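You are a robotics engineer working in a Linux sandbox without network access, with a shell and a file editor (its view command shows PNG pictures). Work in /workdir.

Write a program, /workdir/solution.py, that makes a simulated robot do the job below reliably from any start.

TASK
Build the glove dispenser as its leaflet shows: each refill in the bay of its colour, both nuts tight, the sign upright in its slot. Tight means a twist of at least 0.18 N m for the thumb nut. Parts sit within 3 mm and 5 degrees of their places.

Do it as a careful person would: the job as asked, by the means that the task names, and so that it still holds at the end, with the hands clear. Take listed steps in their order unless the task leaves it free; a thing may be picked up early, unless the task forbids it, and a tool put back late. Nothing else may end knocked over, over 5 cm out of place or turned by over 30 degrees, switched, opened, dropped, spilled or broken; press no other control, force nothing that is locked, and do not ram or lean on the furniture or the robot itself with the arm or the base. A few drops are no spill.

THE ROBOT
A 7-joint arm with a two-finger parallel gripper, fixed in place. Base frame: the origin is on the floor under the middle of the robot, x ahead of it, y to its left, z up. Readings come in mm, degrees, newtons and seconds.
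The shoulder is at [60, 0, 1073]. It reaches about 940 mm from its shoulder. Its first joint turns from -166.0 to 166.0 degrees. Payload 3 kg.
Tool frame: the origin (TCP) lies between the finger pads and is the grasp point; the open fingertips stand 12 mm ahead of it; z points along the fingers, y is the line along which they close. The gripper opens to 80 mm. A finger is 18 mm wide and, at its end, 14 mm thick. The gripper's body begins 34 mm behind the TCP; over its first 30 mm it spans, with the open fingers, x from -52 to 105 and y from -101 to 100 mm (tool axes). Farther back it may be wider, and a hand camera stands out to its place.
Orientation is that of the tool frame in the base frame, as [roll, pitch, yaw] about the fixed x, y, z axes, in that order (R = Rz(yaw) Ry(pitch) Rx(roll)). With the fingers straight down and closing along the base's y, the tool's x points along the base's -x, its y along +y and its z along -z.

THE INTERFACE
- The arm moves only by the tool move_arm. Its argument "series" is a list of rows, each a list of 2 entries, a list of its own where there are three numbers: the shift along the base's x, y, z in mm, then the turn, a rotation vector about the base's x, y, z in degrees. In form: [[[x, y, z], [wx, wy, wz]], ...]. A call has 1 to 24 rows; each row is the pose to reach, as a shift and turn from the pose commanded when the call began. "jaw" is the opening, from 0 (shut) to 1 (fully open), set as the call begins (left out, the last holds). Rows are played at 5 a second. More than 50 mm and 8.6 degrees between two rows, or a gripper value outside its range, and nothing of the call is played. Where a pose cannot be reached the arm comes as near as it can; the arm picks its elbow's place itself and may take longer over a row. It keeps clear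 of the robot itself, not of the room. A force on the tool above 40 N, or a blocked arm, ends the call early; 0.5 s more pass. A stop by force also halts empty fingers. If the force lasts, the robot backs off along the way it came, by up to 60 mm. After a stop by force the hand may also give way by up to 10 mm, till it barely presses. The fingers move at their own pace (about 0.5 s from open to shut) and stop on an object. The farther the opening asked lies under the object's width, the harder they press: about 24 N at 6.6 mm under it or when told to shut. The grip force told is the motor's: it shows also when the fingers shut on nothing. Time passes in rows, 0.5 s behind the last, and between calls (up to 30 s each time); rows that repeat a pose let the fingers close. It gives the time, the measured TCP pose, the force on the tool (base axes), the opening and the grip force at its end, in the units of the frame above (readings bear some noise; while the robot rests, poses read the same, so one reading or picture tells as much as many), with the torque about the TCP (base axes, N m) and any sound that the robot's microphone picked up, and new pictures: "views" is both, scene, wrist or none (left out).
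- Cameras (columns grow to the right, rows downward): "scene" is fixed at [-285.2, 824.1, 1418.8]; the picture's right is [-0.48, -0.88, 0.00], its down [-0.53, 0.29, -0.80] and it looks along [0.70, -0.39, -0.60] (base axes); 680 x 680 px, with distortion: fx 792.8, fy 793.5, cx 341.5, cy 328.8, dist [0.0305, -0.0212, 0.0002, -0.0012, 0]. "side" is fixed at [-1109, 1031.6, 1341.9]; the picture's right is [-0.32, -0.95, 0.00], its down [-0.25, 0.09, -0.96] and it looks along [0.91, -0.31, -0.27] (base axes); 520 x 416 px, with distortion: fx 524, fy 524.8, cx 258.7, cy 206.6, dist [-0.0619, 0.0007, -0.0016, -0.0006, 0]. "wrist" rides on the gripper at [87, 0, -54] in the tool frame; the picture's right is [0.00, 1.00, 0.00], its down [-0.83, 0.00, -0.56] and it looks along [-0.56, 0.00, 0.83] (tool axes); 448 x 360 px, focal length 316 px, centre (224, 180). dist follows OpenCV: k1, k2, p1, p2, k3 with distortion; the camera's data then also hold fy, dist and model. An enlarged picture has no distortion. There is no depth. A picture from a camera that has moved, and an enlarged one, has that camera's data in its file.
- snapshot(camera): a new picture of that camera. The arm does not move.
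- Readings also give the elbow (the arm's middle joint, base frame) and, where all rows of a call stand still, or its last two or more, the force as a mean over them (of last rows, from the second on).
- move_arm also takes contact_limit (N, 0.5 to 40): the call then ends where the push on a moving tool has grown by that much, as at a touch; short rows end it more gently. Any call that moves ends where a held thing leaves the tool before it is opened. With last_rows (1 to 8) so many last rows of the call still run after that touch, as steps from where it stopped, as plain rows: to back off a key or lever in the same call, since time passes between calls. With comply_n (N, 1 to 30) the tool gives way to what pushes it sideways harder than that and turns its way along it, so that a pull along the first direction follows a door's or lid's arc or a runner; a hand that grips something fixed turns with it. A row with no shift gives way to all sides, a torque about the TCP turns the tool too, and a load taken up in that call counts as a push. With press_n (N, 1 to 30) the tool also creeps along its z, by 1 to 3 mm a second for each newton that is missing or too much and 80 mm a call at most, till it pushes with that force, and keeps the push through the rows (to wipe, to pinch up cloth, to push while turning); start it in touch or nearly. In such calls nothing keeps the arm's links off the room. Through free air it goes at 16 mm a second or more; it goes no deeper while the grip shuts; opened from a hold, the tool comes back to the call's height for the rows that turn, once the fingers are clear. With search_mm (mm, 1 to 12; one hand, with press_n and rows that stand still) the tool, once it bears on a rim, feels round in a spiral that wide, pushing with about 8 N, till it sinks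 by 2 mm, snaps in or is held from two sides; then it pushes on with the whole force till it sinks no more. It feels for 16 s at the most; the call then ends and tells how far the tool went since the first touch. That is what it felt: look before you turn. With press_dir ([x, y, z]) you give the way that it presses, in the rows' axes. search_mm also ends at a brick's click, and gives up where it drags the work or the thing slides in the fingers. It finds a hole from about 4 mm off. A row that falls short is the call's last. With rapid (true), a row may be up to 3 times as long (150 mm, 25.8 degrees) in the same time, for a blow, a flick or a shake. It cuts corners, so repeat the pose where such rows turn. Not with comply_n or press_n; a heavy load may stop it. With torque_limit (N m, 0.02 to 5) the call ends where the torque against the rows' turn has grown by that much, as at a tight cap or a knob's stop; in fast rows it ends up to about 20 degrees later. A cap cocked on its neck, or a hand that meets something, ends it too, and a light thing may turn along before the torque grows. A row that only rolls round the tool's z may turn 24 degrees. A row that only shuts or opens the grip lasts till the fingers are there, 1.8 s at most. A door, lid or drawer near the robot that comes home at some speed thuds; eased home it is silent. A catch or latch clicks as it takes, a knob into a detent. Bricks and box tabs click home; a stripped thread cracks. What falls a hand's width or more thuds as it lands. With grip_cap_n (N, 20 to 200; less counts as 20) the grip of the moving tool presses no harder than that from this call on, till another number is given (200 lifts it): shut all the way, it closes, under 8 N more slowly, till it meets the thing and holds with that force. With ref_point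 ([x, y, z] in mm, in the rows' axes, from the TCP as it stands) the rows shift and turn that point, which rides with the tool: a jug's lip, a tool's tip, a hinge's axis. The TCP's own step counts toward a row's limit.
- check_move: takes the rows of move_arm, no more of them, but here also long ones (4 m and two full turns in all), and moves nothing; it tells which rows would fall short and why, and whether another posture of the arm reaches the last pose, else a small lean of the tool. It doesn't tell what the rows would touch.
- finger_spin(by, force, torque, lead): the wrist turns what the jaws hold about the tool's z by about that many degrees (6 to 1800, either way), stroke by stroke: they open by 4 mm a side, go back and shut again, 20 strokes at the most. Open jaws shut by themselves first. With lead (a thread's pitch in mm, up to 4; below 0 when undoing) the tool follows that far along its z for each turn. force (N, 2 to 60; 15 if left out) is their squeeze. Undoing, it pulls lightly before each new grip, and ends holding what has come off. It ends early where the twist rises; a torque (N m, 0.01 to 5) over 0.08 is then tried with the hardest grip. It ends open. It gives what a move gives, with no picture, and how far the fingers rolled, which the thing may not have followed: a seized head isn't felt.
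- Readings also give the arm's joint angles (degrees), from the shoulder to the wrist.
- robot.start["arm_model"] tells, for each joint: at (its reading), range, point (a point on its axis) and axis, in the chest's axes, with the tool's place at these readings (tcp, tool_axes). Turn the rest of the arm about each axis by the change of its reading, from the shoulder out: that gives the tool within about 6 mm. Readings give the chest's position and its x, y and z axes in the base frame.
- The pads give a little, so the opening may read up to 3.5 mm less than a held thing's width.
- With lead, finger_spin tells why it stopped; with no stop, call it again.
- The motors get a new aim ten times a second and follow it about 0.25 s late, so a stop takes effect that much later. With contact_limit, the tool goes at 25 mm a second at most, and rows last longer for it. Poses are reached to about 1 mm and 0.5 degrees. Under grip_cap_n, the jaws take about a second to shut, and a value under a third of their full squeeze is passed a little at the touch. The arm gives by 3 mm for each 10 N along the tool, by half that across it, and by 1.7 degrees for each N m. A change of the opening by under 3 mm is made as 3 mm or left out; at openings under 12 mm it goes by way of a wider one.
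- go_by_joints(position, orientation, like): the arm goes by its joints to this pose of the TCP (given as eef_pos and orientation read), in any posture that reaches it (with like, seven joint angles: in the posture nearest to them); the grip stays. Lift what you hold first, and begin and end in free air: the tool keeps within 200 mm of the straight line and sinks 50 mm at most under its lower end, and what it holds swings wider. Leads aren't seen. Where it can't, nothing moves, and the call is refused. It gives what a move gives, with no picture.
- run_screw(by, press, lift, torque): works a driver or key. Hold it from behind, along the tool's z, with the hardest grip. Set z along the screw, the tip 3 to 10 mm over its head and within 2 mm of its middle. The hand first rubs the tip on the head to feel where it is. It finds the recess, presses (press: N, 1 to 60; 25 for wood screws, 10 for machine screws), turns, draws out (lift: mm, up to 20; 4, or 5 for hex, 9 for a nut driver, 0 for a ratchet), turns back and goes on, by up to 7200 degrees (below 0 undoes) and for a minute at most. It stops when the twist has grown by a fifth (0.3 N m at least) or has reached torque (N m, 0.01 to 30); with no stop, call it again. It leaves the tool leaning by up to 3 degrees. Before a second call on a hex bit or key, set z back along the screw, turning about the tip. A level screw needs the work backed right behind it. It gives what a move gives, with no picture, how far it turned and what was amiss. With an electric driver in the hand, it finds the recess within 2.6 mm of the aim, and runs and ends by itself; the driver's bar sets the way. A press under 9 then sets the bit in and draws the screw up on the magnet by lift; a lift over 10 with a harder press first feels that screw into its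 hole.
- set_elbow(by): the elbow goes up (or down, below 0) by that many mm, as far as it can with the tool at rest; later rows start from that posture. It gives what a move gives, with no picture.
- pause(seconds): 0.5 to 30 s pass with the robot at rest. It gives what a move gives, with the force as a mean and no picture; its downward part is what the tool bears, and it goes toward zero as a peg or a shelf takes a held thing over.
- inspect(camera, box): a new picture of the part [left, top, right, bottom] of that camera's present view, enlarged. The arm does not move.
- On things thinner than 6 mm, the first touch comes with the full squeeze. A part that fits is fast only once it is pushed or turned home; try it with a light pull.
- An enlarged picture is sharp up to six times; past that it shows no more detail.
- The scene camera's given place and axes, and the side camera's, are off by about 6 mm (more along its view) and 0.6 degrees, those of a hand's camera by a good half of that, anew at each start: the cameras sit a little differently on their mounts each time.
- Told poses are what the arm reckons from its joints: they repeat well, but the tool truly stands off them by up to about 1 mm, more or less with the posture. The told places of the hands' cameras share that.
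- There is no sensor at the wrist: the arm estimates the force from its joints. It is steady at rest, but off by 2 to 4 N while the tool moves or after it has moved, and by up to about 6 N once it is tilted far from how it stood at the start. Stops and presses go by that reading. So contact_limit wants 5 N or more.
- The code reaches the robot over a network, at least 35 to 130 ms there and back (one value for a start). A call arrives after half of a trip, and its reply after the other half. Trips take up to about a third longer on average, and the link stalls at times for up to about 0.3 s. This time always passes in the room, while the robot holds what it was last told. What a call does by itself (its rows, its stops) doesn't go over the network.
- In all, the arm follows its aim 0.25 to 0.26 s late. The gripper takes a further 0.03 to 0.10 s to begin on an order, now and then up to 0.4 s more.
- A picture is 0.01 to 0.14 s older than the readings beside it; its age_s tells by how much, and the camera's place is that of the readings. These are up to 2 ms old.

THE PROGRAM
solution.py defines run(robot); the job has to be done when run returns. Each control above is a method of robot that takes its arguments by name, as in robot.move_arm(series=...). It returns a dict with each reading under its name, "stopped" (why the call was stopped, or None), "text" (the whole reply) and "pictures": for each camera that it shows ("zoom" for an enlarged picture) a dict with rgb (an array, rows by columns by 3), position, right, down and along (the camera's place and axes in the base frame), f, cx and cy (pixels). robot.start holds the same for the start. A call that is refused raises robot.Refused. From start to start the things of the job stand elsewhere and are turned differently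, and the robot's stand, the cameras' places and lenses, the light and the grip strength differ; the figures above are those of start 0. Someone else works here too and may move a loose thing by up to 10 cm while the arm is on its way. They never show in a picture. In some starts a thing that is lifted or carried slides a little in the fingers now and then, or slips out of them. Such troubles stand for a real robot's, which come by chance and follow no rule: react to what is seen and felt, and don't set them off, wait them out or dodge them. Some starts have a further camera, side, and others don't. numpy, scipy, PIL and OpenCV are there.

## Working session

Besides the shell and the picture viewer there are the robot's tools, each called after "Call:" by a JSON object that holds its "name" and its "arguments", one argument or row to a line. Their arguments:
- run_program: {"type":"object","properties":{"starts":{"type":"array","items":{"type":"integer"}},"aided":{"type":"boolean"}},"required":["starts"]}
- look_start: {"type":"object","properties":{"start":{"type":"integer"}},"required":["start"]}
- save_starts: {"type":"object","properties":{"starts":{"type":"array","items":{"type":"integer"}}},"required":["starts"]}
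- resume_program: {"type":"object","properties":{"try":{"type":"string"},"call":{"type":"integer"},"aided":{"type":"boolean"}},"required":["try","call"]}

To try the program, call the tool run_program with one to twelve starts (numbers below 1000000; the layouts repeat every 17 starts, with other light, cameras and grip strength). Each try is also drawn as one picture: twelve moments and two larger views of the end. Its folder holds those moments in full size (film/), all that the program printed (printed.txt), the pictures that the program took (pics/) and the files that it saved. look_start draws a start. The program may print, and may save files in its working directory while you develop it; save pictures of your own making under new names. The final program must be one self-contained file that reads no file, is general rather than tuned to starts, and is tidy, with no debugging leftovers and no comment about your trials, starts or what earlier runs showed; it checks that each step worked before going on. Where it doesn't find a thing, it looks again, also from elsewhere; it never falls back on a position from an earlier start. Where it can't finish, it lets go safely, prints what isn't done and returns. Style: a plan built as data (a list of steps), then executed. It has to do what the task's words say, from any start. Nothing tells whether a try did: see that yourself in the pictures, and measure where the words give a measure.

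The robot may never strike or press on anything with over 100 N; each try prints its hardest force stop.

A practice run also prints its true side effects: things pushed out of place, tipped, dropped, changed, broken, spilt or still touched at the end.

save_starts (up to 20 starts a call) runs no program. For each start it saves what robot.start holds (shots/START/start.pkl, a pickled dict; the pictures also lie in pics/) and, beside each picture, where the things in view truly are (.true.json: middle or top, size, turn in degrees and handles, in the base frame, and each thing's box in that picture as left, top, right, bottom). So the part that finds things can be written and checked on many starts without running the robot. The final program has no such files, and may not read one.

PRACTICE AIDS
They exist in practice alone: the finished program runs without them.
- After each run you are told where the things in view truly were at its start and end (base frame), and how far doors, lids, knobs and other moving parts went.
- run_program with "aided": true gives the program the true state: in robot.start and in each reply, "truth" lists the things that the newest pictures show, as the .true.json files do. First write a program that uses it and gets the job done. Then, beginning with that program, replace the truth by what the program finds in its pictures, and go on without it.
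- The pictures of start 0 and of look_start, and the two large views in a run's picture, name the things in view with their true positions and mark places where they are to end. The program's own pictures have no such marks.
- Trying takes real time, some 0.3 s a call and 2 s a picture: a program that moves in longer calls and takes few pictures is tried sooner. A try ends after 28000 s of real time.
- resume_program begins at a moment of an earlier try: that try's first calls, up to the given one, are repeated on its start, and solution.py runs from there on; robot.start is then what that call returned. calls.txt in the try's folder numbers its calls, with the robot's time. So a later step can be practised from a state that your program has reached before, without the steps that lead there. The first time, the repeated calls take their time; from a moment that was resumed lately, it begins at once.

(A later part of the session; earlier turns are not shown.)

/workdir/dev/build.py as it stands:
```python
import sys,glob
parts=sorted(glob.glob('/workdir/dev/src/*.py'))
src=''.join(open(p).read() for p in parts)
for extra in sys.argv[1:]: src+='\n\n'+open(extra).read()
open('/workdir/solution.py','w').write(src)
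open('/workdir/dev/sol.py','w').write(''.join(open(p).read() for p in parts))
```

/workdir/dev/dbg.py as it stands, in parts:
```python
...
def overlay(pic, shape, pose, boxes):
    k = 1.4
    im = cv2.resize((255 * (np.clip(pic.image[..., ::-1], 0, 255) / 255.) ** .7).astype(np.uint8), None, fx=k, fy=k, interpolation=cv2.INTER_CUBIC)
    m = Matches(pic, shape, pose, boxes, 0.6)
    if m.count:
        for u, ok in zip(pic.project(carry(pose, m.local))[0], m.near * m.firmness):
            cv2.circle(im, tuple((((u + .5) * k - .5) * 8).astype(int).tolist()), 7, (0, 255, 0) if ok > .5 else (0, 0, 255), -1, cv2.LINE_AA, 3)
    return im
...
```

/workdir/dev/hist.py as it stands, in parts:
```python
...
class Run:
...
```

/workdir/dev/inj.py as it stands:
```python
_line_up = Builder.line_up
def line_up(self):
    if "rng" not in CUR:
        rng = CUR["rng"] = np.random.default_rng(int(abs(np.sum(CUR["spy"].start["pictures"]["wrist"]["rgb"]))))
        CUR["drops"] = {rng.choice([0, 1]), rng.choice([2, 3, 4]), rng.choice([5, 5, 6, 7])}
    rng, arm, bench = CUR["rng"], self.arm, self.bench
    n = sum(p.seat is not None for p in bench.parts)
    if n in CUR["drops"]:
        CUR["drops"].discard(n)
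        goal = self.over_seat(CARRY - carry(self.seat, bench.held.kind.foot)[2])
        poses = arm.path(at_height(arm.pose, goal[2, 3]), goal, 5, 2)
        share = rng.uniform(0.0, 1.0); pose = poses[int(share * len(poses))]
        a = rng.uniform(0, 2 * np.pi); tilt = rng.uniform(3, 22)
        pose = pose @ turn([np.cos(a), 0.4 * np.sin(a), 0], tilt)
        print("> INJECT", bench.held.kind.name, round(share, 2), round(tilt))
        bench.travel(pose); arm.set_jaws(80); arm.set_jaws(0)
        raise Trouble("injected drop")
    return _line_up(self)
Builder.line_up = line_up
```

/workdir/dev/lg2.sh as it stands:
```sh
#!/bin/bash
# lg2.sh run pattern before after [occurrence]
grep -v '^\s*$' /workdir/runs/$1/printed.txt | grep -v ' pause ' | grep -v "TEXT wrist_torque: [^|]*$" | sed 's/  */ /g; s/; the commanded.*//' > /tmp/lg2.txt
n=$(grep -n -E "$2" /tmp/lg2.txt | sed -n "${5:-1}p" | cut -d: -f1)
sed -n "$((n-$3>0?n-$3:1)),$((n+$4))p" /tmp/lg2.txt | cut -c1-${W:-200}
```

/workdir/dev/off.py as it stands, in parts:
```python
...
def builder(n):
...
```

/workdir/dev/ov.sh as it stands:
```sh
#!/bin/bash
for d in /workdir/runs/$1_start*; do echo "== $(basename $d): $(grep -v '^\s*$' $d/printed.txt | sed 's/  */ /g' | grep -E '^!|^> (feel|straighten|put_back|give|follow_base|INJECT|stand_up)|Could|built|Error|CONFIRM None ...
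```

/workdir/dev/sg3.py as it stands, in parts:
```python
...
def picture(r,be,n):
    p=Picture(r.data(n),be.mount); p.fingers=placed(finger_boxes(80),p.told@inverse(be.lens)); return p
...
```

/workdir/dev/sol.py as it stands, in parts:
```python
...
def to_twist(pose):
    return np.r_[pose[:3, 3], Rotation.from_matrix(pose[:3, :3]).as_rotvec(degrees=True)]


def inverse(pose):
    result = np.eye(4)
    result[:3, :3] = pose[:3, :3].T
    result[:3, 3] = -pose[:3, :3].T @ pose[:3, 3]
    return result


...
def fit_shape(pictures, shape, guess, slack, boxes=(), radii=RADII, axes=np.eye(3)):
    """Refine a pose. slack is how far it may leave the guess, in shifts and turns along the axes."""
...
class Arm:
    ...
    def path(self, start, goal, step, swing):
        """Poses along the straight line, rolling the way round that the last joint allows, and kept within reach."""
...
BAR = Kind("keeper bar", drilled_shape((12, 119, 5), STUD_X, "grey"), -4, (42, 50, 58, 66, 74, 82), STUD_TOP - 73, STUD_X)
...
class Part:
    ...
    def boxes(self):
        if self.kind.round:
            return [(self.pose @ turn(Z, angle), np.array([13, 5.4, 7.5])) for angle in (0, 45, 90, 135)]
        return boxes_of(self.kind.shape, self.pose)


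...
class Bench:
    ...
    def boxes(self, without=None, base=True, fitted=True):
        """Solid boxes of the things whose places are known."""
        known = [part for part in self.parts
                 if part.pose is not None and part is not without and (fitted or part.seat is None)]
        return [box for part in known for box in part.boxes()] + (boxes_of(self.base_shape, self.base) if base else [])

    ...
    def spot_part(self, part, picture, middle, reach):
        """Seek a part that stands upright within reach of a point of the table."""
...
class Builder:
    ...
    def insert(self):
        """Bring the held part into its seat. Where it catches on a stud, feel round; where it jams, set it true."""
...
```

```bash
cd /workdir && cat > /tmp/t.py <<'EOF'
import sys; sys.path.insert(0,'/workdir/dev')
from sg3 import *
r=Run('034_start49'); b=r.builder(7); be=b.bench
r.files={0:'/workdir/runs/034_start49/pics/331_wrist.png'}
pic=picture(r,be,0); bar=[p for p in be.parts if p.kind is BAR][0]; T=r.states[7]['result']
acc=be.accept
def accept(part,fits,*a):
    print([(round(f.support,2),round(f.colour,2),round(f.seen,2),np.round(to_twist(inverse(T)@f.pose)[:3],1).tolist()) for f in fits]); acc(part,fits,*a)
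be.accept=accept
be.spot_part(bar,pic,bar.last[:3,3],300)
g=fit_shape([pic],BAR.shape,T,(10,10,2,.5,.5,10),be.boxes(without=bar)); print(g.support,g.colour,g.seen)
cv2.imwrite('/workdir/v/a.png',np.hstack([overlay(pic,BAR.shape,g.pose,[],2),cv2.resize(cv2.imread(r.files[0]),None,fx=2,fy=2)]))
EOF
python /tmp/t.py
```

```text
[(0.67, 1.0, np.float64(1.0), [-0.4, 0.3, 0.3]), (0.38, 1.0, np.float64(1.0), [0.6, 18.7, -0.1]), (0.56, 1.0, np.float64(0.57), [16.6, -245.2, 0.2]), (0.3, 1.0, np.float64(1.0), [1.1, -16.4, -0.1]), (0.15, 1.0, np.float64(0.49), [-217.1, -129.1, -2.7]), (0.28, 1.0, np.float64(1.0), [-0.6, 31.6, 0.7])]
0.6707394074043099 1.0 1.0
```

View /workdir/v/a.png

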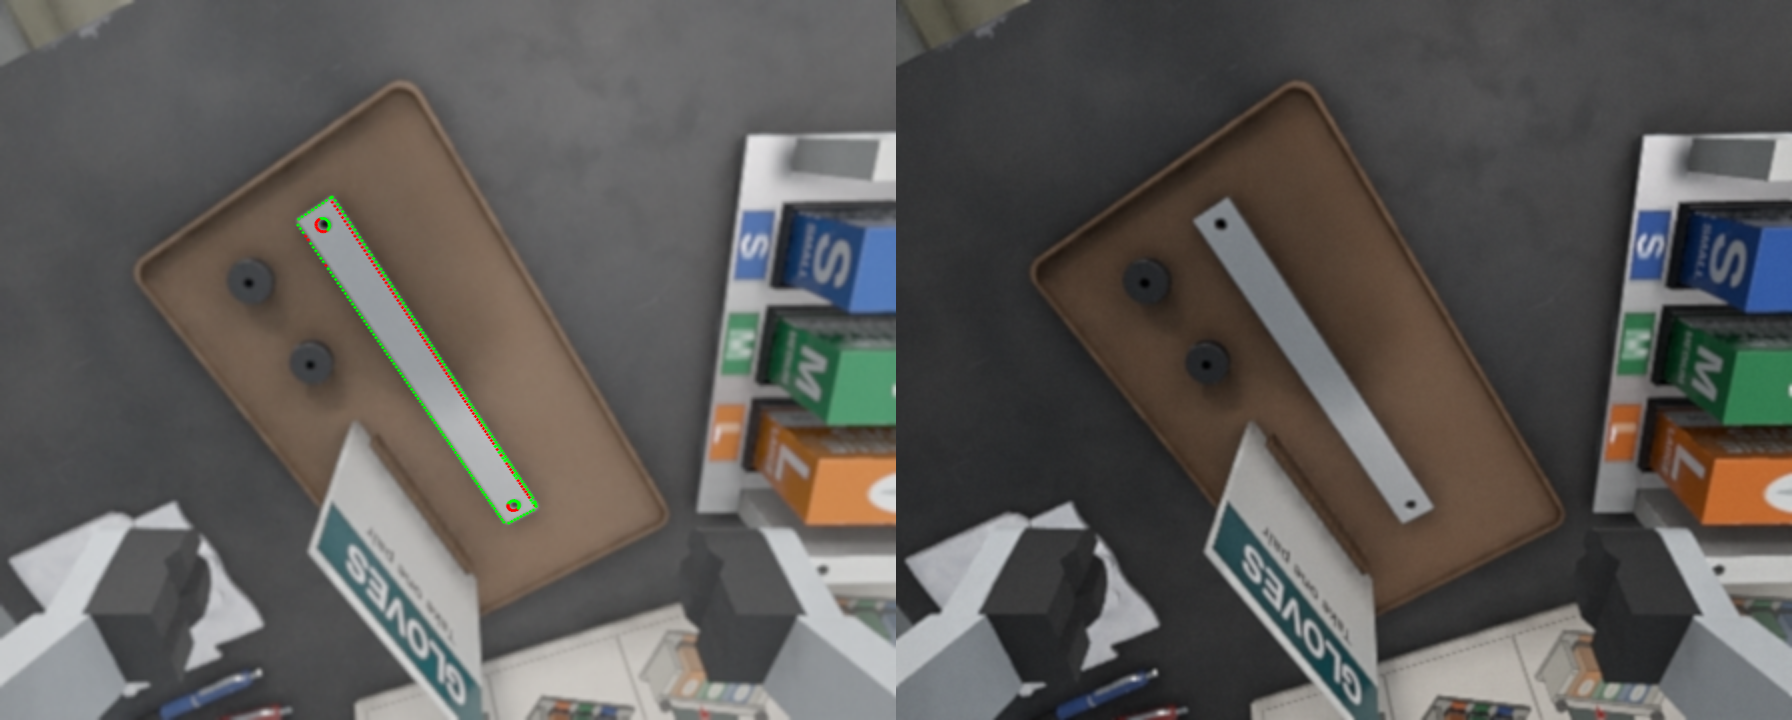

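```bash
cd /workdir && python dev/build.py dev/dbg.py dev/inj.py
```

```text
(no output)
```

Call:
{"name": "run_program", "arguments": {
  "starts": [0,1,2,3,4,5,6,7,8,9,10,11],
  "aided": true
}}

```text
start 0: the program ran to its end; ended at 1576 s after 685 calls; force stops 0; side effects: none; picture: runs/035_start0/film.png
truly, at the start (base frame, mm): dispenser base middle [435.0, 480.0, 774.0], turned -47.0 degrees; side cheek middle [195.0, 643.0, 760.0], turned -41.0 degrees; side cheek middle [255.0, 591.0, 760.0], turned -41.0 degrees; blue glove refill middle [277.0, 778.0, 760.0], turned -41.0 degrees; green glove refill middle [327.0, 735.0, 760.0], turned -41.0 degrees; orange glove refill middle [377.0, 692.0, 760.0], turned -41.0 degrees; keeper bar middle [622.0, 351.0, 729.0], turned 37.0 degrees; gloves sign middle [730.0, 315.0, 791.0], turned 37.0 degrees; thumb nut middle [626.0, 245.0, 731.0], turned -53.0 degrees; thumb nut middle [578.0, 209.0, 731.0], turned -53.0 degrees
truly, at the end (base frame, mm): dispenser base middle [435.0, 480.0, 774.0], turned -47.0 degrees; side cheek middle [361.0, 560.0, 768.0], turned -48.0 degrees; side cheek middle [509.0, 400.0, 768.0], turned 133.0 degrees; blue glove refill middle [394.0, 525.0, 768.0], turned -47.0 degrees; green glove refill middle [254.0, 592.0, 782.0], turned -41.0 degrees; orange glove refill middle [377.0, 692.0, 760.0], turned -41.0 degrees; keeper bar middle [622.0, 351.0, 729.0], turned 37.0 degrees; gloves sign middle [730.0, 315.0, 791.0], turned 37.0 degrees; thumb nut middle [626.0, 245.0, 731.0], turned -53.0 degrees; thumb nut middle [578.0, 209.0, 731.0], turned -53.0 degrees; refill tray middle [276.0, 676.0, 725.0], turned -41.0 degrees; packet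 of large gloves middle [225.0, 921.0, 723.0], its own corners [[211.0, 776.0, 721.0], [289.0, 861.0, 720.0], [165.0, 985.0, 720.0], [81.0, 907.0, 726.0]], 75% lying open; upper organiser drawer middle [552.0, 948.0, 789.0], slid to 0.0 (shut 0.0, open 145.0)
truly, parts that move: upper organiser drawer slides from 0 (shut) to 145 (open) mm: 0 at the start, 0 to 0 on the way, 0 at the end; lower organiser drawer slides from 0 (shut) to 145 (open) mm: 0 at the start, 0 to 0 on the way, 0 at the end

start 1: the program ran to its end; ended at 997 s after 504 calls; force stops 0; side effects: none; picture: runs/035_start1/film.png
truly, at the start (base frame, mm): dispenser base middle [266.0, 627.0, 774.0], turned 45.0 degrees; side cheek middle [-45.0, 710.0, 760.0], turned -47.0 degrees; side cheek middle [9.0, 651.0, 760.0], turned -47.0 degrees; blue glove refill middle [52.0, 834.0, 760.0], turned -47.0 degrees; green glove refill middle [97.0, 786.0, 760.0], turned -47.0 degrees; orange glove refill middle [141.0, 737.0, 760.0], turned -47.0 degrees; keeper bar middle [423.0, 500.0, 729.0], turned 39.0 degrees; gloves sign middle [532.0, 469.0, 791.0], turned 39.0 degrees; thumb nut middle [432.0, 394.0, 731.0], turned -51.0 degrees; thumb nut middle [386.0, 356.0, 731.0], turned -51.0 degrees; refill tray middle [39.0, 733.0, 725.0], turned -47.0 degrees
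truly, at the end (base frame, mm): dispenser base middle [266.0, 627.0, 774.0], turned 45.0 degrees; side cheek middle [189.0, 549.0, 768.0], turned 45.0 degrees; side cheek middle [345.0, 704.0, 768.0], turned 45.0 degrees; blue glove refill middle [224.0, 584.0, 768.0], turned 45.0 degrees; green glove refill middle [175.0, 673.0, 759.0], turned -45.0 degrees; orange glove refill middle [140.0, 738.0, 760.0], turned -46.0 degrees; keeper bar middle [423.0, 500.0, 729.0], turned 39.0 degrees; gloves sign middle [532.0, 469.0, 791.0], turned 39.0 degrees; thumb nut middle [432.0, 394.0, 731.0], turned -51.0 degrees; thumb nut middle [386.0, 356.0, 731.0], turned -51.0 degrees; refill tray middle [39.0, 733.0, 725.0], turned -47.0 degrees
truly, parts that move: upper organiser drawer slides from 0 (shut) to 145 (open) mm: 0 at the start, 0 to 0 on the way, 0 at the end; lower organiser drawer slides from 0 (shut) to 145 (open) mm: 0 at the start, 0 to 0 on the way, 0 at the end

start 2: the program ran to its end; ended at 1709 s after 797 calls; force stops 0; side effects: none; picture: runs/035_start2/film.png
truly, at the start (base frame, mm): dispenser base middle [422.0, 446.0, 774.0], turned -46.0 degrees; side cheek middle [206.0, 652.0, 760.0], turned -46.0 degrees; side cheek middle [261.0, 594.0, 760.0], turned -46.0 degrees; blue glove refill middle [300.0, 779.0, 760.0], turned -46.0 degrees; green glove refill middle [346.0, 732.0, 760.0], turned -46.0 degrees; orange glove refill middle [391.0, 685.0, 760.0], turned -46.0 degrees; keeper bar middle [624.0, 339.0, 729.0], turned 54.0 degrees; gloves sign middle [737.0, 338.0, 791.0], turned 54.0 degrees; thumb nut middle [660.0, 239.0, 731.0], turned -36.0 degrees; thumb nut middle [625.0, 191.0, 731.0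], turned -36.0 degrees
truly, at the end (base frame, mm): dispenser base middle [422.0, 446.0, 774.0], turned -46.0 degrees; side cheek middle [346.0, 524.0, 768.0], turned 133.0 degrees; side cheek middle [499.0, 368.0, 768.0], turned 135.0 degrees; blue glove refill middle [381.0, 489.0, 768.0], turned -45.0 degrees; green glove refill middle [423.0, 446.0, 768.0], turned -45.0 degrees; orange glove refill middle [207.0, 649.0, 782.0], turned 134.0 degrees; keeper bar middle [624.0, 339.0, 729.0], turned 54.0 degrees; gloves sign middle [737.0, 338.0, 791.0], turned 54.0 degrees; thumb nut middle [660.0, 239.0, 731.0], turned -36.0 degrees; thumb nut middle [625.0, 191.0, 731.0], turned -36.0 degrees; refill tray middle [290.0, 678.0, 725.0], turned -46.0 degrees; packet of large gloves middle [190.0, 886.0, 723.0], its own corners [[175.0, 740.0, 721.0], [253.0, 826.0, 720.0], [129.0, 950.0, 720.0], [45.0, 872.0, 726.0]], 75% lying open; upper organiser drawer middle [516.0, 913.0, 789.0], slid to 0.0 (shut 0.0, open 145.0); lower organiser drawer middle [516.0, 913.0, 739.0], slid to 0.0 (shut 0.0, open 145.0); desk organiser middle [582.0, 854.0, 776.0], turned -45.0 degrees
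truly, parts that move: upper organiser drawer slides from 0 (shut) to 145 (open) mm: 0 at the start, 0 to 0 on the way, 0 at the end; lower organiser drawer slides from 0 (shut) to 145 (open) mm: 0 at the start, 0 to 0 on the way, 0 at the end

start 3: the program ran to its end; ended at 1694 s after 770 calls; force stops 0; side effects: none; picture: runs/035_start3/film.png
truly, at the start (base frame, mm): dispenser base middle [435.0, 538.0, 774.0], turned 65.0 degrees; side cheek middle [122.0, 624.0, 760.0], turned -43.0 degrees; side cheek middle [180.0, 569.0, 760.0], turned -43.0 degrees; blue glove refill middle [210.0, 755.0, 760.0], turned -43.0 degrees; green glove refill middle [258.0, 710.0, 760.0], turned -43.0 degrees; orange glove refill middle [306.0, 664.0, 760.0], turned -43.0 degrees; keeper bar middle [599.0, 355.0, 729.0], turned 39.0 degrees; gloves sign middle [708.0, 325.0, 791.0], turned 39.0 degrees; thumb nut middle [608.0, 249.0, 731.0], turned -51.0 degrees; thumb nut middle [562.0, 211.0, 731.0], turned -51.0 degrees
truly, at the end (base frame, mm): dispenser base middle [435.0, 538.0, 774.0], turned 65.0 degrees; side cheek middle [388.0, 439.0, 768.0], turned -115.0 degrees; side cheek middle [482.0, 637.0, 768.0], turned -116.0 degrees; blue glove refill middle [183.0, 569.0, 782.0], turned 136.0 degrees; green glove refill middle [258.0, 710.0, 760.0], turned -43.0 degrees; orange glove refill middle [306.0, 664.0, 760.0], turned -43.0 degrees; keeper bar middle [599.0, 355.0, 729.0], turned 39.0 degrees; gloves sign middle [708.0, 325.0, 791.0], turned 39.0 degrees; thumb nut middle [608.0, 249.0, 731.0], turned -51.0 degrees; thumb nut middle [562.0, 211.0, 731.0], turned -51.0 degrees; refill tray middle [205.0, 653.0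, 725.0], turned -43.0 degrees; packet of large gloves middle [154.0, 921.0, 723.0], its own corners [[140.0, 776.0, 721.0], [218.0, 861.0, 720.0], [93.0, 985.0, 720.0], [10.0, 907.0, 726.0]], 75% lying open
truly, parts that move: upper organiser drawer slides from 0 (shut) to 145 (open) mm: 0 at the start, 0 to 0 on the way, 0 at the end; lower organiser drawer slides from 0 (shut) to 145 (open) mm: 0 at the start, 0 to 0 on the way, 0 at the end

start 4: the program ran to its end; ended at 931 s after 618 calls; force stops 0; side effects: disp orange was dropped, not set down; disp cheek1 was dropped, not set down; disp bar was dropped, not set down; picture: runs/035_start4/film.png
truly, at the start (base frame, mm): dispenser base middle [468.0, 520.0, 774.0], turned -138.0 degrees; side cheek middle [150.0, 600.0, 760.0], turned -51.0 degrees; side cheek middle [200.0, 538.0, 760.0], turned -51.0 degrees; blue glove refill middle [256.0, 718.0, 760.0], turned -51.0 degrees; green glove refill middle [297.0, 666.0, 760.0], turned -51.0 degrees; orange glove refill middle [339.0, 614.0, 760.0], turned -51.0 degrees; keeper bar middle [611.0, 338.0, 729.0], turned 35.0 degrees; gloves sign middle [718.0, 300.0, 791.0], turned 35.0 degrees; thumb nut middle [613.0, 232.0, 731.0], turned -55.0 degrees; thumb nut middle [564.0, 197.0, 731.0], turned -55.0 degrees; refill tray middle [236.0, 617.0, 725.0], turned -51.0 degrees
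truly, at the end (base frame, mm): dispenser base middle [468.0, 520.0, 774.0], turned -138.0 degrees; side cheek middle [549.0, 593.0, 768.0], turned 42.0 degrees; side cheek middle [388.0, 447.0, 768.0], turned 43.0 degrees; blue glove refill middle [513.0, 561.0, 768.0], turned 42.0 degrees; green glove refill middle [468.0, 521.0, 768.0], turned 42.0 degrees; orange glove refill middle [424.0, 481.0, 768.0], turned 43.0 degrees; keeper bar middle [576.0, 386.0, 725.0], turned 37.0 degrees; gloves sign middle [723.0, 299.0, 791.0], turned 37.0 degrees; thumb nut middle [619.0, 229.0, 731.0], turned -53.0 degrees; thumb nut middle [571.0, 193.0, 731.0], turned -53.0 degrees; dispenser fittings tray middle [644.0, 297.0, 729.0], turned -53.0 degrees; glove dispenser leaflet middle [820.0, 544.0, 853.0], turned -46.0 degrees; loose stack of plastic gloves middle [871.0, 167.0, 723.0], its own corners [[784.0, 174.0, 722.0], [875.0, 79.0, 723.0], [967.0, 184.0, 723.0], [861.0, 262.0, 722.0]], 100% lying open; glue stick middle [1006.0, 338.0, 768.0], turned -25.0 degrees; pen middle [957.0, 228.0, 725.0], turned -39.0 degrees; pen middle [974.0, 253.0, 725.0], turned -49.0 degrees
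truly, parts that move: upper organiser drawer slides from 0 (shut) to 145 (open) mm: 0 at the start, 0 to 0 on the way, 0 at the end; lower organiser drawer slides from 0 (shut) to 145 (open) mm: 0 at the start, 0 to 0 on the way, 0 at the end

start 5: the program ran to its end; ended at 1213 s after 555 calls; force stops 0; side effects: none; picture: runs/035_start5/film.png
truly, at the start (base frame, mm): dispenser base middle [494.0, 514.0, 774.0], turned -124.0 degrees; side cheek middle [167.0, 625.0, 760.0], turned -46.0 degrees; side cheek middle [223.0, 567.0, 760.0], turned -46.0 degrees; blue glove refill middle [261.0, 752.0, 760.0], turned -46.0 degrees; green glove refill middle [307.0, 704.0, 760.0], turned -46.0 degrees; orange glove refill middle [353.0, 657.0, 760.0], turned -46.0 degrees; keeper bar middle [658.0, 348.0, 729.0], turned 39.0 degrees; gloves sign middle [767.0, 317.0, 791.0], turned 39.0 degrees; thumb nut middle [667.0, 242.0, 731.0], turned -51.0 degrees; thumb nut middle [620.0, 204.0, 731.0], turned -51.0 degrees; dispenser fittings tray middle [688.0, 311.0, 729.0], turned -51.0 degrees
truly, at the end (base frame, mm): dispenser base middle [494.0, 514.0, 774.0], turned -124.0 degrees; side cheek middle [557.0, 604.0, 768.0], turned 55.0 degrees; side cheek middle [434.0, 424.0, 768.0], turned -124.0 degrees; blue glove refill middle [529.0, 563.0, 768.0], turned 56.0 degrees; green glove refill middle [425.0, 654.0, 760.0], turned -42.0 degrees; orange glove refill middle [351.0, 660.0, 760.0], turned -42.0 degrees; keeper bar middle [658.0, 348.0, 729.0], turned 39.0 degrees; gloves sign middle [767.0, 317.0, 791.0], turned 39.0 degrees; thumb nut middle [667.0, 242.0, 731.0], turned -51.0 degrees; thumb nut middle [620.0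, 204.0, 731.0], turned -51.0 degrees; refill tray middle [251.0, 650.0, 725.0], turned -46.0 degrees; packet of large gloves middle [225.0, 921.0, 723.0], its own corners [[211.0, 776.0, 721.0], [289.0, 861.0, 720.0], [165.0, 985.0, 720.0], [81.0, 907.0, 726.0]], 75% lying open; upper organiser drawer middle [552.0, 948.0, 789.0], slid to 0.0 (shut 0.0, open 145.0); desk organiser middle [618.0, 889.0, 776.0], turned -45.0 degrees; lower organiser drawer middle [552.0, 948.0, 739.0], slid to 0.0 (shut 0.0, open 145.0)
truly, parts that move: upper organiser drawer slides from 0 (shut) to 145 (open) mm: 0 at the start, 0 to 0 on the way, 0 at the end; lower organiser drawer slides from 0 (shut) to 145 (open) mm: 0 at the start, 0 to 0 on the way, 0 at the end

start 6: the program ran to its end; ended at 1625 s after 950 calls; force stops 0; side effects: none; picture: runs/035_start6/film.png
truly, at the start (base frame, mm): dispenser base middle [469.0, 513.0, 774.0], turned -49.0 degrees; side cheek middle [178.0, 633.0, 760.0], turned -43.0 degrees; side cheek middle [236.0, 579.0, 760.0], turned -43.0 degrees; blue glove refill middle [265.0, 765.0, 760.0], turned -43.0 degrees; green glove refill middle [313.0, 720.0, 760.0], turned -43.0 degrees; orange glove refill middle [362.0, 675.0, 760.0], turned -43.0 degrees; keeper bar middle [635.0, 339.0, 729.0], turned 42.0 degrees; gloves sign middle [746.0, 313.0, 791.0], turned 42.0 degrees; thumb nut middle [649.0, 234.0, 731.0], turned -48.0 degrees; thumb nut middle [604.0, 194.0, 731.0], turned -48.0 degrees; dispenser fittings tray middle [667.0, 304.0, 729.0], turned -48.0 degrees
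truly, at the end (base frame, mm): dispenser base middle [469.0, 514.0, 774.0], turned -49.0 degrees; side cheek middle [398.0, 597.0, 768.0], turned 131.0 degrees; side cheek middle [540.0, 431.0, 768.0], turned -49.0 degrees; blue glove refill middle [430.0, 560.0, 768.0], turned -49.0 degrees; green glove refill middle [470.0, 514.0, 768.0], turned -49.0 degrees; orange glove refill middle [508.0, 469.0, 768.0], turned -49.0 degrees; keeper bar middle [503.0, 542.0, 810.0], turned 131.0 degrees; gloves sign middle [526.0, 563.0, 799.0], turned 131.0 degrees; thumb nut middle [574.0, 460.0, 822.0], turned -91.0 degrees; thumb nut middle [432.0, 625.0, 822.0], turned 90.0 degrees; dispenser fittings tray middle [667.0, 303.0, 729.0], turned -48.0 degrees
truly, parts that move: upper organiser drawer slides from 0 (shut) to 145 (open) mm: 0 at the start, 0 to 0 on the way, 0 at the end; lower organiser drawer slides from 0 (shut) to 145 (open) mm: 0 at the start, 0 to 0 on the way, 0 at the end

start 7: the program ran to its end; ended at 750 s after 340 calls; force stops 0; side effects: none; picture: runs/035_start7/film.png
truly, at the start (base frame, mm): dispenser base middle [522.0, 491.0, 774.0], turned 40.0 degrees; side cheek middle [239.0, 629.0, 760.0], turned -44.0 degrees; side cheek middle [297.0, 573.0, 760.0], turned -44.0 degrees; blue glove refill middle [329.0, 759.0, 760.0], turned -44.0 degrees; green glove refill middle [376.0, 713.0, 760.0], turned -44.0 degrees; orange glove refill middle [424.0, 667.0, 760.0], turned -44.0 degrees; keeper bar middle [658.0, 315.0, 729.0], turned 59.0 degrees; gloves sign middle [771.0, 322.0, 791.0], turned 59.0 degrees; thumb nut middle [701.0, 218.0, 731.0], turned -31.0 degrees; thumb nut middle [670.0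, 166.0, 731.0], turned -31.0 degrees; dispenser fittings tray middle [699.0, 290.0, 729.0], turned -31.0 degrees
truly, at the end (base frame, mm): dispenser base middle [522.0, 491.0, 774.0], turned 40.0 degrees; side cheek middle [439.0, 420.0, 768.0], turned 40.0 degrees; side cheek middle [447.0, 613.0, 736.0], turned -44.0 degrees; blue glove refill middle [329.0, 759.0, 760.0], turned -44.0 degrees; green glove refill middle [376.0, 713.0, 760.0], turned -44.0 degrees; orange glove refill middle [419.0, 670.0, 760.0], turned -48.0 degrees; keeper bar middle [658.0, 315.0, 729.0], turned 59.0 degrees; gloves sign middle [771.0, 322.0, 791.0], turned 59.0 degrees; thumb nut middle [701.0, 218.0, 731.0], turned -31.0 degrees; thumb nut middle [670.0, 166.0, 731.0], turned -31.0 degrees; refill tray middle [322.0, 657.0, 725.0], turned -44.0 degrees; packet of large gloves middle [261.0, 886.0, 723.0], its own corners [[246.0, 740.0, 721.0], [324.0, 826.0, 720.0], [200.0, 950.0, 720.0], [116.0, 872.0, 726.0]], 75% lying open; upper organiser drawer middle [587.0, 913.0, 789.0], slid to 0.0 (shut 0.0, open 145.0); desk organiser middle [653.0, 854.0, 776.0], turned -45.0 degrees; lower organiser drawer middle [587.0, 913.0, 739.0], slid to 0.0 (shut 0.0, open 145.0)
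truly, parts that move: upper organiser drawer slides from 0 (shut) to 145 (open) mm: 0 at the start, 0 to 0 on the way, 0 at the end; lower organiser drawer slides from 0 (shut) to 145 (open) mm: 0 at the start, 0 to 0 on the way, 0 at the end

start 8: the program ran to its end; ended at 1320 s after 783 calls; force stops 0; side effects: none; picture: runs/035_start8/film.png
truly, at the start (base frame, mm): dispenser base middle [476.0, 438.0, 774.0], turned 29.0 degrees; side cheek middle [282.0, 650.0, 760.0], turned -47.0 degrees; side cheek middle [337.0, 591.0, 760.0], turned -47.0 degrees; blue glove refill middle [378.0, 776.0, 760.0], turned -47.0 degrees; green glove refill middle [423.0, 728.0, 760.0], turned -47.0 degrees; orange glove refill middle [468.0, 680.0, 760.0], turned -47.0 degrees; keeper bar middle [652.0, 264.0, 729.0], turned 41.0 degrees; gloves sign middle [762.0, 237.0, 791.0], turned 41.0 degrees; thumb nut middle [665.0, 158.0, 731.0], turned -49.0 degrees; thumb nut middle [620.0, 119.0, 731.0], turned -49.0 degrees; dispenser fittings tray middle [684.0, 228.0, 729.0], turned -49.0 degrees
truly, at the end (base frame, mm): dispenser base middle [471.0, 434.0, 774.0], turned 30.0 degrees; side cheek middle [377.0, 379.0, 768.0], turned 32.0 degrees; side cheek middle [566.0, 490.0, 768.0], turned 31.0 degrees; blue glove refill middle [419.0, 404.0, 768.0], turned 30.0 degrees; green glove refill middle [472.0, 434.0, 768.0], turned 30.0 degrees; orange glove refill middle [524.0, 464.0, 768.0], turned 30.0 degrees; keeper bar middle [509.0, 434.0, 810.0], turned 28.0 degrees; gloves sign middle [762.0, 237.0, 791.0], turned 41.0 degrees; thumb nut middle [665.0, 158.0, 731.0], turned -49.0 degrees; thumb nut middle [620.0, 119.0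, 731.0], turned -49.0 degrees; refill tray middle [366.0, 674.0, 725.0], turned -47.0 degrees; dispenser fittings tray middle [684.0, 228.0, 729.0], turned -49.0 degrees; glove dispenser leaflet middle [887.0, 539.0, 853.0], turned -47.0 degrees
truly, parts that move: upper organiser drawer slides from 0 (shut) to 145 (open) mm: 0 at the start, 0 to 0 on the way, 0 at the end; lower organiser drawer slides from 0 (shut) to 145 (open) mm: 0 at the start, 0 to 0 on the way, 0 at the end

start 9: the program ran to its end; ended at 1109 s after 508 calls; force stops 0; side effects: none; picture: runs/035_start9/film.png
truly, at the start (base frame, mm): dispenser base middle [338.0, 371.0, 774.0], turned 73.0 degrees; side cheek middle [91.0, 542.0, 760.0], turned -46.0 degrees; side cheek middle [147.0, 484.0, 760.0], turned -46.0 degrees; blue glove refill middle [185.0, 669.0, 760.0], turned -46.0 degrees; green glove refill middle [231.0, 622.0, 760.0], turned -46.0 degrees; orange glove refill middle [277.0, 575.0, 760.0], turned -46.0 degrees; keeper bar middle [515.0, 208.0, 729.0], turned 40.0 degrees; gloves sign middle [625.0, 178.0, 791.0], turned 40.0 degrees; thumb nut middle [526.0, 102.0, 731.0], turned -50.0 degrees; thumb nut middle [480.0, 63.0, 731.0], turned -50.0 degrees; refill tray middle [175.0, 567.0, 725.0], turned -46.0 degrees
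truly, at the end (base frame, mm): dispenser base middle [338.0, 372.0, 774.0], turned 73.0 degrees; side cheek middle [306.0, 268.0, 768.0], turned -107.0 degrees; side cheek middle [371.0, 476.0, 768.0], turned -106.0 degrees; blue glove refill middle [320.0, 314.0, 768.0], turned -107.0 degrees; green glove refill middle [335.0, 435.0, 782.0], turned -103.0 degrees; orange glove refill middle [277.0, 575.0, 760.0], turned -46.0 degrees; keeper bar middle [515.0, 208.0, 729.0], turned 40.0 degrees; gloves sign middle [625.0, 178.0, 791.0], turned 40.0 degrees; thumb nut middle [526.0, 102.0, 731.0], turned -50.0 degrees; thumb nut middle [480.0, 63.0, 731.0], turned -50.0 degrees; refill tray middle [175.0, 567.0, 725.0], turned -46.0 degrees
truly, parts that move: upper organiser drawer slides from 0 (shut) to 145 (open) mm: 0 at the start, 0 to 0 on the way, 0 at the end; lower organiser drawer slides from 0 (shut) to 145 (open) mm: 0 at the start, 0 to 0 on the way, 0 at the end

start 10: the program ran to its end; ended at 1023 s after 518 calls; force stops 0; side effects: none; picture: runs/035_start10/film.png
truly, at the start (base frame, mm): dispenser base middle [382.0, 492.0, 774.0], turned -157.0 degrees; side cheek middle [96.0, 637.0, 760.0], turned -47.0 degrees; side cheek middle [150.0, 578.0, 760.0], turned -47.0 degrees; blue glove refill middle [192.0, 762.0, 760.0], turned -47.0 degrees; green glove refill middle [237.0, 714.0, 760.0], turned -47.0 degrees; orange glove refill middle [282.0, 665.0, 760.0], turned -47.0 degrees; keeper bar middle [527.0, 295.0, 729.0], turned 28.0 degrees; gloves sign middle [628.0, 242.0, 791.0], turned 28.0 degrees; thumb nut middle [515.0, 189.0, 731.0], turned -62.0 degrees; thumb nut middle [462.0, 161.0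, 731.0], turned -62.0 degrees; refill tray middle [180.0, 660.0, 725.0], turned -47.0 degrees
truly, at the end (base frame, mm): dispenser base middle [382.0, 492.0, 774.0], turned -157.0 degrees; side cheek middle [483.0, 534.0, 768.0], turned 22.0 degrees; side cheek middle [282.0, 450.0, 768.0], turned 23.0 degrees; blue glove refill middle [432.0, 532.0, 779.0], turned 25.0 degrees; green glove refill middle [237.0, 714.0, 760.0], turned -47.0 degrees; orange glove refill middle [282.0, 665.0, 760.0], turned -47.0 degrees; keeper bar middle [527.0, 295.0, 729.0], turned 28.0 degrees; gloves sign middle [628.0, 242.0, 791.0], turned 28.0 degrees; thumb nut middle [515.0, 189.0, 731.0], turned -62.0 degrees; thumb nut middle [462.0, 161.0, 731.0], turned -62.0 degrees; refill tray middle [180.0, 660.0, 725.0], turned -47.0 degrees; desk organiser middle [511.0, 854.0, 776.0], turned -45.0 degrees; upper organiser drawer middle [445.0, 913.0, 789.0], slid to 0.0 (shut 0.0, open 145.0); glove dispenser leaflet middle [750.0, 549.0, 853.0], turned -48.0 degrees
truly, parts that move: upper organiser drawer slides from 0 (shut) to 145 (open) mm: 0 at the start, 0 to 0 on the way, 0 at the end; lower organiser drawer slides from 0 (shut) to 145 (open) mm: 0 at the start, 0 to 0 on the way, 0 at the end

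start 11: the program ran to its end; ended at 1473 s after 720 calls; force stops 0; side effects: none; picture: runs/035_start11/film.png
truly, at the start (base frame, mm): dispenser base middle [318.0, 563.0, 774.0], turned -48.0 degrees; side cheek middle [6.0, 664.0, 760.0], turned -48.0 degrees; side cheek middle [59.0, 605.0, 760.0], turned -48.0 degrees; blue glove refill middle [104.0, 788.0, 760.0], turned -48.0 degrees; green glove refill middle [148.0, 739.0, 760.0], turned -48.0 degrees; orange glove refill middle [192.0, 690.0, 760.0], turned -48.0 degrees; keeper bar middle [479.0, 406.0, 729.0], turned 39.0 degrees; gloves sign middle [588.0, 374.0, 791.0], turned 39.0 degrees; thumb nut middle [487.0, 300.0, 731.0], turned -51.0 degrees; thumb nut middle [440.0, 263.0, 731.0], turned -51.0 degrees; dispenser fittings tray middle [509.0, 369.0, 729.0], turned -51.0 degrees
truly, at the end (base frame, mm): dispenser base middle [318.0, 563.0, 774.0], turned -48.0 degrees; side cheek middle [245.0, 644.0, 768.0], turned 132.0 degrees; side cheek middle [392.0, 483.0, 768.0], turned 133.0 degrees; blue glove refill middle [278.0, 608.0, 768.0], turned -48.0 degrees; green glove refill middle [325.0, 554.0, 761.0], turned 132.0 degrees; orange glove refill middle [192.0, 690.0, 760.0], turned -48.0 degrees; keeper bar middle [479.0, 406.0, 729.0], turned 39.0 degrees; gloves sign middle [588.0, 374.0, 791.0], turned 39.0 degrees; thumb nut middle [487.0, 300.0, 731.0], turned -51.0 degrees; thumb nut middle [440.0, 263.0, 731.0], turned -51.0 degrees; refill tray middle [90.0, 687.0, 725.0], turned -48.0 degrees; dispenser fittings tray middle [509.0, 369.0, 729.0], turned -51.0 degrees
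truly, parts that move: upper organiser drawer slides from 0 (shut) to 145 (open) mm: 0 at the start, 0 to 0 on the way, 0 at the end; lower organiser drawer slides from 0 (shut) to 145 (open) mm: 0 at the start, 0 to 0 on the way, 0 at the end
```

```bash
cd /workdir && dev/ov.sh 035 40 | sed 's/Could not.*Not/ COULD NOT /' | cut -c1-900
```

```text
== 035_start0: > INJECT cheek 0.43 18|! fit: injected drop|3 > stand_up cheek|FALLEN None|> stand_up cheek|> INJECT green refill 0.83 3|! fit: injected drop|2 > stand_up green refill|! stand_up: the green refill is not where it was|> stand_up green refill|! stand_up: the green refill is not where it was|> stand_up green refill|! stand_up: the green refill is not where it was|> stand_up green refill|! stand_up: the green refill is not where it was|> stand_up green refill|! stand_up: the green refill is not where it was|> stand_up green refill|! stand_up: the green refill is not where it was|> stand_up green refill|! stand_up: the green refill is not where it was|> give_up|Could not fit the green refill: the green refill is not where it was.|
== 035_start1: > INJECT cheek 0.07 13|! fit: injected drop|! surround: the green refill is not where it was|> INJECT green refill 0.47 3|! fit: injected drop|> stand_up green refill|! plan_turn: no way to stand the green refill up|> stand_up green refill|! plan_turn: no way to stand the green refill up|> stand_up green refill|! plan_turn: no way to stand the green refill up|> stand_up green refill|! plan_turn: no way to stand the green refill up|> stand_up green refill|! plan_turn: no way to stand the green refill up|> stand_up green refill|! plan_turn: no way to stand the green refill up|> give_up|Could not fit the green refill: no way to stand the green refill up.|
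== 035_start10: > INJECT cheek 0.42 3|! fit: injected drop|> INJECT blue refill 0.88 16|! fit: injected drop|> stand_up blue refill|! plan_turn: no way to stand the blue refill up|> stand_up blue refill|! plan_turn: no way to stand the blue refill up|> stand_up blue refill|! plan_turn: no way to stand the blue refill up|> stand_up blue refill|! plan_turn: no way to stand the blue refill up|> stand_up blue refill|! plan_turn: no way to stand the blue refill up|> stand_up blue refill|! plan_turn: no way to stand the blue refill up|> stand_up blue refill|! plan_turn: no way to stand the blue refill up|> give_up|Could not fit the blue refill: no way to stand the blue refill up.|
== 035_start11: > INJECT cheek 0.22 6|! fit: injected drop|2 > stand_up cheek|> INJECT green refill 0.95 6|! fit: injected drop|FALLEN None|> stand_up green refill|! plan_turn: no way to stand the green refill up|> stand_up green refill|! plan_turn: no way to stand the green refill up|> stand_up green refill|! plan_turn: no way to stand the green refill up|> stand_up green refill|! plan_turn: no way to stand the green refill up|> stand_up green refill|! plan_turn: no way to stand the green refill up|> stand_up green refill|! plan_turn: no way to stand the green refill up|> stand_up green refill|! plan_turn: no way to stand the green refill up|> give_up|Could not fit the green refill: no way to stand the green refill up.|
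== 035_start2: > INJECT cheek 0.18 21|! fit: injected drop|2  FALLEN None|2 > stand_up cheek|! surround: the orange refill is not where it was|> INJECT orange refill 0.11 18|! fit: injected drop|3 > stand_up orange refill|! stand_up: the orange refill is not where it was|> stand_up orange refill|! stand_up: the orange refill is not where it was|> stand_up orange refill|! stand_up: the orange refill is not where it was|> stand_up orange refill|! stand_up: the orange refill is not where it was|> stand_up orange refill|! stand_up: the orange refill is not where it was|> stand_up orange refill|! stand_up: the orange refill is not where it was|> give_up|Could not fit the orange refill: the orange refill is not where it was.|
== 035_start3: > INJECT cheek 0.9 8|! fit: injected drop|FALLEN None|! surround: the cheek is not where it was|> stand_up cheek|> INJECT blue refill 0.61 16|! fit: injected drop|3  FALLEN None|! survey: nowhere to be seen: blue refill|FALLEN None|> stand_up blue refill|! set_down: stopped in row 4: the held thing left the tool|2 > stand_up blue refill|! stand_up: the blue refill is not where it was|> stand_up blue refill|! stand_up: the blue refill is not where it was|> stand_up blue refill|! stand_up: the blue refill is not where it was|> stand_up blue refill|! stand_up: the blue refill is not where it was|> stand_up blue refill|! stand_up: the blue refill is not where it was|> give_up|Could not fit the blue refill: the blue refill is not where it was.|
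== 035_start4: > INJECT cheek 0.12 3|! fit: injected drop|> INJECT orange refill 0.9 18|! fit: injected drop|> INJECT keeper bar 0.51 11|! fit: injected drop|! take: the fingers missed the keeper bar|6 ! surround: the fingers met something on their way round the keeper bar|> give_up|Could not fit the keeper bar: the fingers met something on their way round the keeper bar.|
== 035_start5: > INJECT cheek 0.51 17|! fit: injected drop|2 > stand_up cheek|> straighten|> INJECT green refill 0.49 11|! fit: injected drop|> stand_up green refill|! plan_turn: no way to stand the green refill up|> stand_up green refill|! plan_turn: no way to stand the green refill up|> stand_up green refill|! plan_turn: no way to stand the green refill up|> stand_up green refill|! plan_turn: no way to stand the green refill up|> stand_up green refill|! plan_turn: no way to stand the green refill up|> stand_up green refill|! plan_turn: no way to stand the green refill up|> stand_up green refill|! plan_turn: no way to stand the green refill up|> give_up|Could not fit the green refill: no way to stand the green refill up.|
== 035_start6: > INJECT cheek 0.53 7|! fit: injected drop|2 > stand_up cheek|> INJECT blue refill 0.41 15|! fit: injected drop|FALLEN None|> INJECT keeper bar 0.8 8|! fit: injected drop|The dispenser is built.|
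== 035_start7: > INJECT cheek 0.84 15|! fit: injected drop|> stand_up cheek|! plan_turn: no way to stand the cheek up|> stand_up cheek|! plan_turn: no way to stand the cheek up|> stand_up cheek|! plan_turn: no way to stand the cheek up|> stand_up cheek|! plan_turn: no way to stand the cheek up|> stand_up cheek|! plan_turn: no way to stand the cheek up|> stand_up cheek|! plan_turn: no way to stand the cheek up|> stand_up cheek|! plan_turn: no way to stand the cheek up|> give_up|Could not fit the right cheek: no way to stand the cheek up.|
== 035_start8: > INJECT cheek 0.26 10|! fit: injected drop|CONFIRM None|> INJECT orange refill 0.42 20|! fit: stopped in row 4: the held thing left the tool|2 > stand_up orange refill|> INJECT keeper bar 0.76 17|! fit: injected drop|2 ! insert: the keeper bar does not go into its place|> straighten|> feel_round|> straighten|! insert: the keeper bar does not go into its place|> straighten|2 > feel_round|! insert: the keeper bar does not go into its place|> straighten|> feel_round|> straighten|3 > feel_round|! insert: the keeper bar does not go into its place|! line_up: BaseMoved the base is not where it was|> follow_base|! line_up: BaseMoved the base is not where it was|> give_up|> put_back|Could not fit the keeper bar: the base is not where it was.|
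== 035_start9: > INJECT cheek 0.79 19|! fit: injected drop|2 > stand_up cheek|> INJECT green refill 0.85 9|! fit: injected drop|> stand_up green refill|! plan_turn: no way to stand the green refill up|> stand_up green refill|! plan_turn: no way to stand the green refill up|> stand_up green refill|! plan_turn: no way to stand the green refill up|> stand_up green refill|! plan_turn: no way to stand the green refill up|> stand_up green refill|! plan_turn: no way to stand the green refill up|> stand_up green refill|! plan_turn: no way to stand the green refill up|> stand_up green refill|! plan_turn: no way to stand the green refill up|> give_up|Could not fit the green refill: no way to stand the green refill up.|
```

```bash
cd /workdir && for s in 0 2 3; do W=190 dev/lg2.sh 035_start$s '^! stand_up' 9 0; echo; done
```

```text
 PARTS [('sign', [730.6, 318.8, 790.4]), ('green refill', [253.1, 595.9, 780.6]), ('orange refill', [376.1, 696.8, 758.3]), ('keeper bar', [623.0, 355.0, 728.0]), ('thumb nut', [627.4, 248.4
> stand_up green refill
> plan_turn green refill
 #464 CHECK 9 every row is in reach
 TURN cost 3.12 gap 50.0 at [-0. 49. 28.] tool z [-0.32 -0.37 -0.87] x [ 0.57 0.65 -0.49] then z [ 0.56 0.66 -0.5 ] rest [276.51 782.56 759.32] up [0. 0. 1.]
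 #465 t980 move_a 23 [[71.4, 18.6, -78.0], [34.0, -4.5, 157.6]] {'jaw': 1.0} -> [241.4, 609.4, 934.3] F[0.3, 0.9, -2.0] g79.9/0.1 q[6, 72, 83, 102, -57, 70, -61] 
 #466 t982 move_a 10 [[29.2, 7.6, -31.9], [-2.8, 10.1, 65.6]] {'jaw': 1.0} -> [270.7, 616.2, 902.3] F[1.3, 0.7, -2.1] g79.9/0.0 q[29, 79, 81, 66, -55, 107, -133] 
 #467 t984 move_a 2 [[0.5, 0.5, -17.5], [-0.2, -0.1, 0.1]] {'jaw': 1.0, 'contact_limit': 12} -> [271.2, 617.2, 885.2] F[1.3, -0.4, -1.8] g79.9/0.0 q[29, 80, 80, 66, -56, 105, -133] 
 FIT85 see_loose x9 sup 0.64 col 0.30 seen 0.83 moved [-0.47 0.44 -1.62 -0.23 -0.04 0.02] at [252.41 594.34 781.05] yaw 138.72 pics [469]
! stand_up: Trouble the green refill is not where it was

 PARTS [('sign', [738.2, 335.7, 790.3]), ('orange refill', [207.9, 648.3, 781.5]), ('keeper bar', [624.5, 336.8, 730.0]), ('thumb nut', [660.6, 237.2, 731.9]), ('thumb nut', [625.5, 188.4, 7
> stand_up orange refill
> plan_turn orange refill
 #592 CHECK 9 every row is in reach
 TURN cost 3.29 gap 50.0 at [-0. 49. 28.] tool z [-0.36 -0.34 -0.87] x [ 0.62 0.6 -0.49] then z [ 0.62 0.61 -0.5 ] rest [299.53 777.52 759.43] up [0. 0. 1.]
 #593 t1155 move_a 23 [[75.1, 20.3, -76.8], [34.6, -2.0, 155.7]] {'jaw': 1.0} -> [201.0, 660.3, 930.3] F[1.9, 1.7, 0.6] g80.0/0.1 q[30, 46, 54, 96, -18, 55, -82] 
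 #594 t1157 move_a 9 [[27.3, 7.4, -27.9], [-2.4, 9.0, 57.7]] {'jaw': 1.0} -> [227.8, 667.1, 901.8] F[2.3, 2.7, 1.5] g80.0/0.1 q[47, 68, 52, 53, -28, 99, -137] 
 #595 t1159 move_a 2 [[0.1, 0.4, -16.1], [0.2, 0.1, 0.0]] {'jaw': 1.0, 'contact_limit': 12} -> [227.8, 667.9, 885.7] F[0.9, 2.0, 0.0] g80.0/0.0 q[47, 68, 52, 54, -29, 97, -137] 
 FIT96 see_loose x9 sup 0.67 col 0.28 seen 0.85 moved [ 0.77 -0.01 -1.89 0.17 -0.05 -0.06] at [205.96 647.59 781.52] yaw 133.95 pics [597]
! stand_up: Trouble the orange refill is not where it was

 PARTS [('sign', [709.1, 322.6, 792.4]), ('blue refill', [184.4, 567.5, 782.2]), ('green refill', [259.6, 709.1, 758.8]), ('orange refill', [307.9, 663.0, 759.8]), ('keeper bar', [600.0, 353
> stand_up blue refill
> plan_turn blue refill
 #619 CHECK 9 every row is in reach
 TURN cost 2.99 gap 50.0 at [-0. 49. 28.] tool z [-0.35 -0.36 -0.87] x [ 0.6 0.62 -0.5 ] then z [ 0.59 0.63 -0.5 ] rest [124.07 622.02 760.51] up [0. 0. 1.]
 #620 t1285 move_a 23 [[75.4, 22.7, -78.4], [35.2, -1.3, 156.9]] {'jaw': 1.0} -> [176.9, 579.1, 932.6] F[-2.4, -1.6, 2.7] g79.7/0.0 q[8, 49, 73, 115, -33, 53, -72] 
 #621 t1287 move_a 9 [[27.4, 8.3, -28.5], [-2.8, 9.1, 58.2]] {'jaw': 1.0} -> [204.2, 588.2, 904.3] F[-2.2, 0.3, 0.2] g79.7/0.0 q[24, 65, 70, 86, -38, 92, -127] 
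 #622 t1289 move_a 2 [[-0.4, -0.6, -18.0], [0.1, 0.3, 0.1]] {'jaw': 1.0, 'contact_limit': 12} -> [203.4, 587.3, 886.1] F[-0.8, 0.4, 1.9] g79.7/0.1 q[25, 66, 69, 86, -39, 91, -128] 
 FIT91 see_loose x9 sup 0.70 col 0.30 seen 0.79 moved [ 0.25 0.15 -0.77 -0.14 0.12 0.14] at [183.7 567.1 782.38] yaw 136.25 pics [624]
! stand_up: Trouble the blue refill is not where it was
```

```bash
cd /workdir && python - <<'EOF'
import cv2,numpy as np
a=[cv2.imread(f) for f in ('runs/035_start0/fit085.jpg','runs/035_start2/fit096.jpg','runs/035_start3/fit091.jpg')]
cv2.imwrite('v/a.png',np.hstack(a))
EOF
```

```text
(no output)
```

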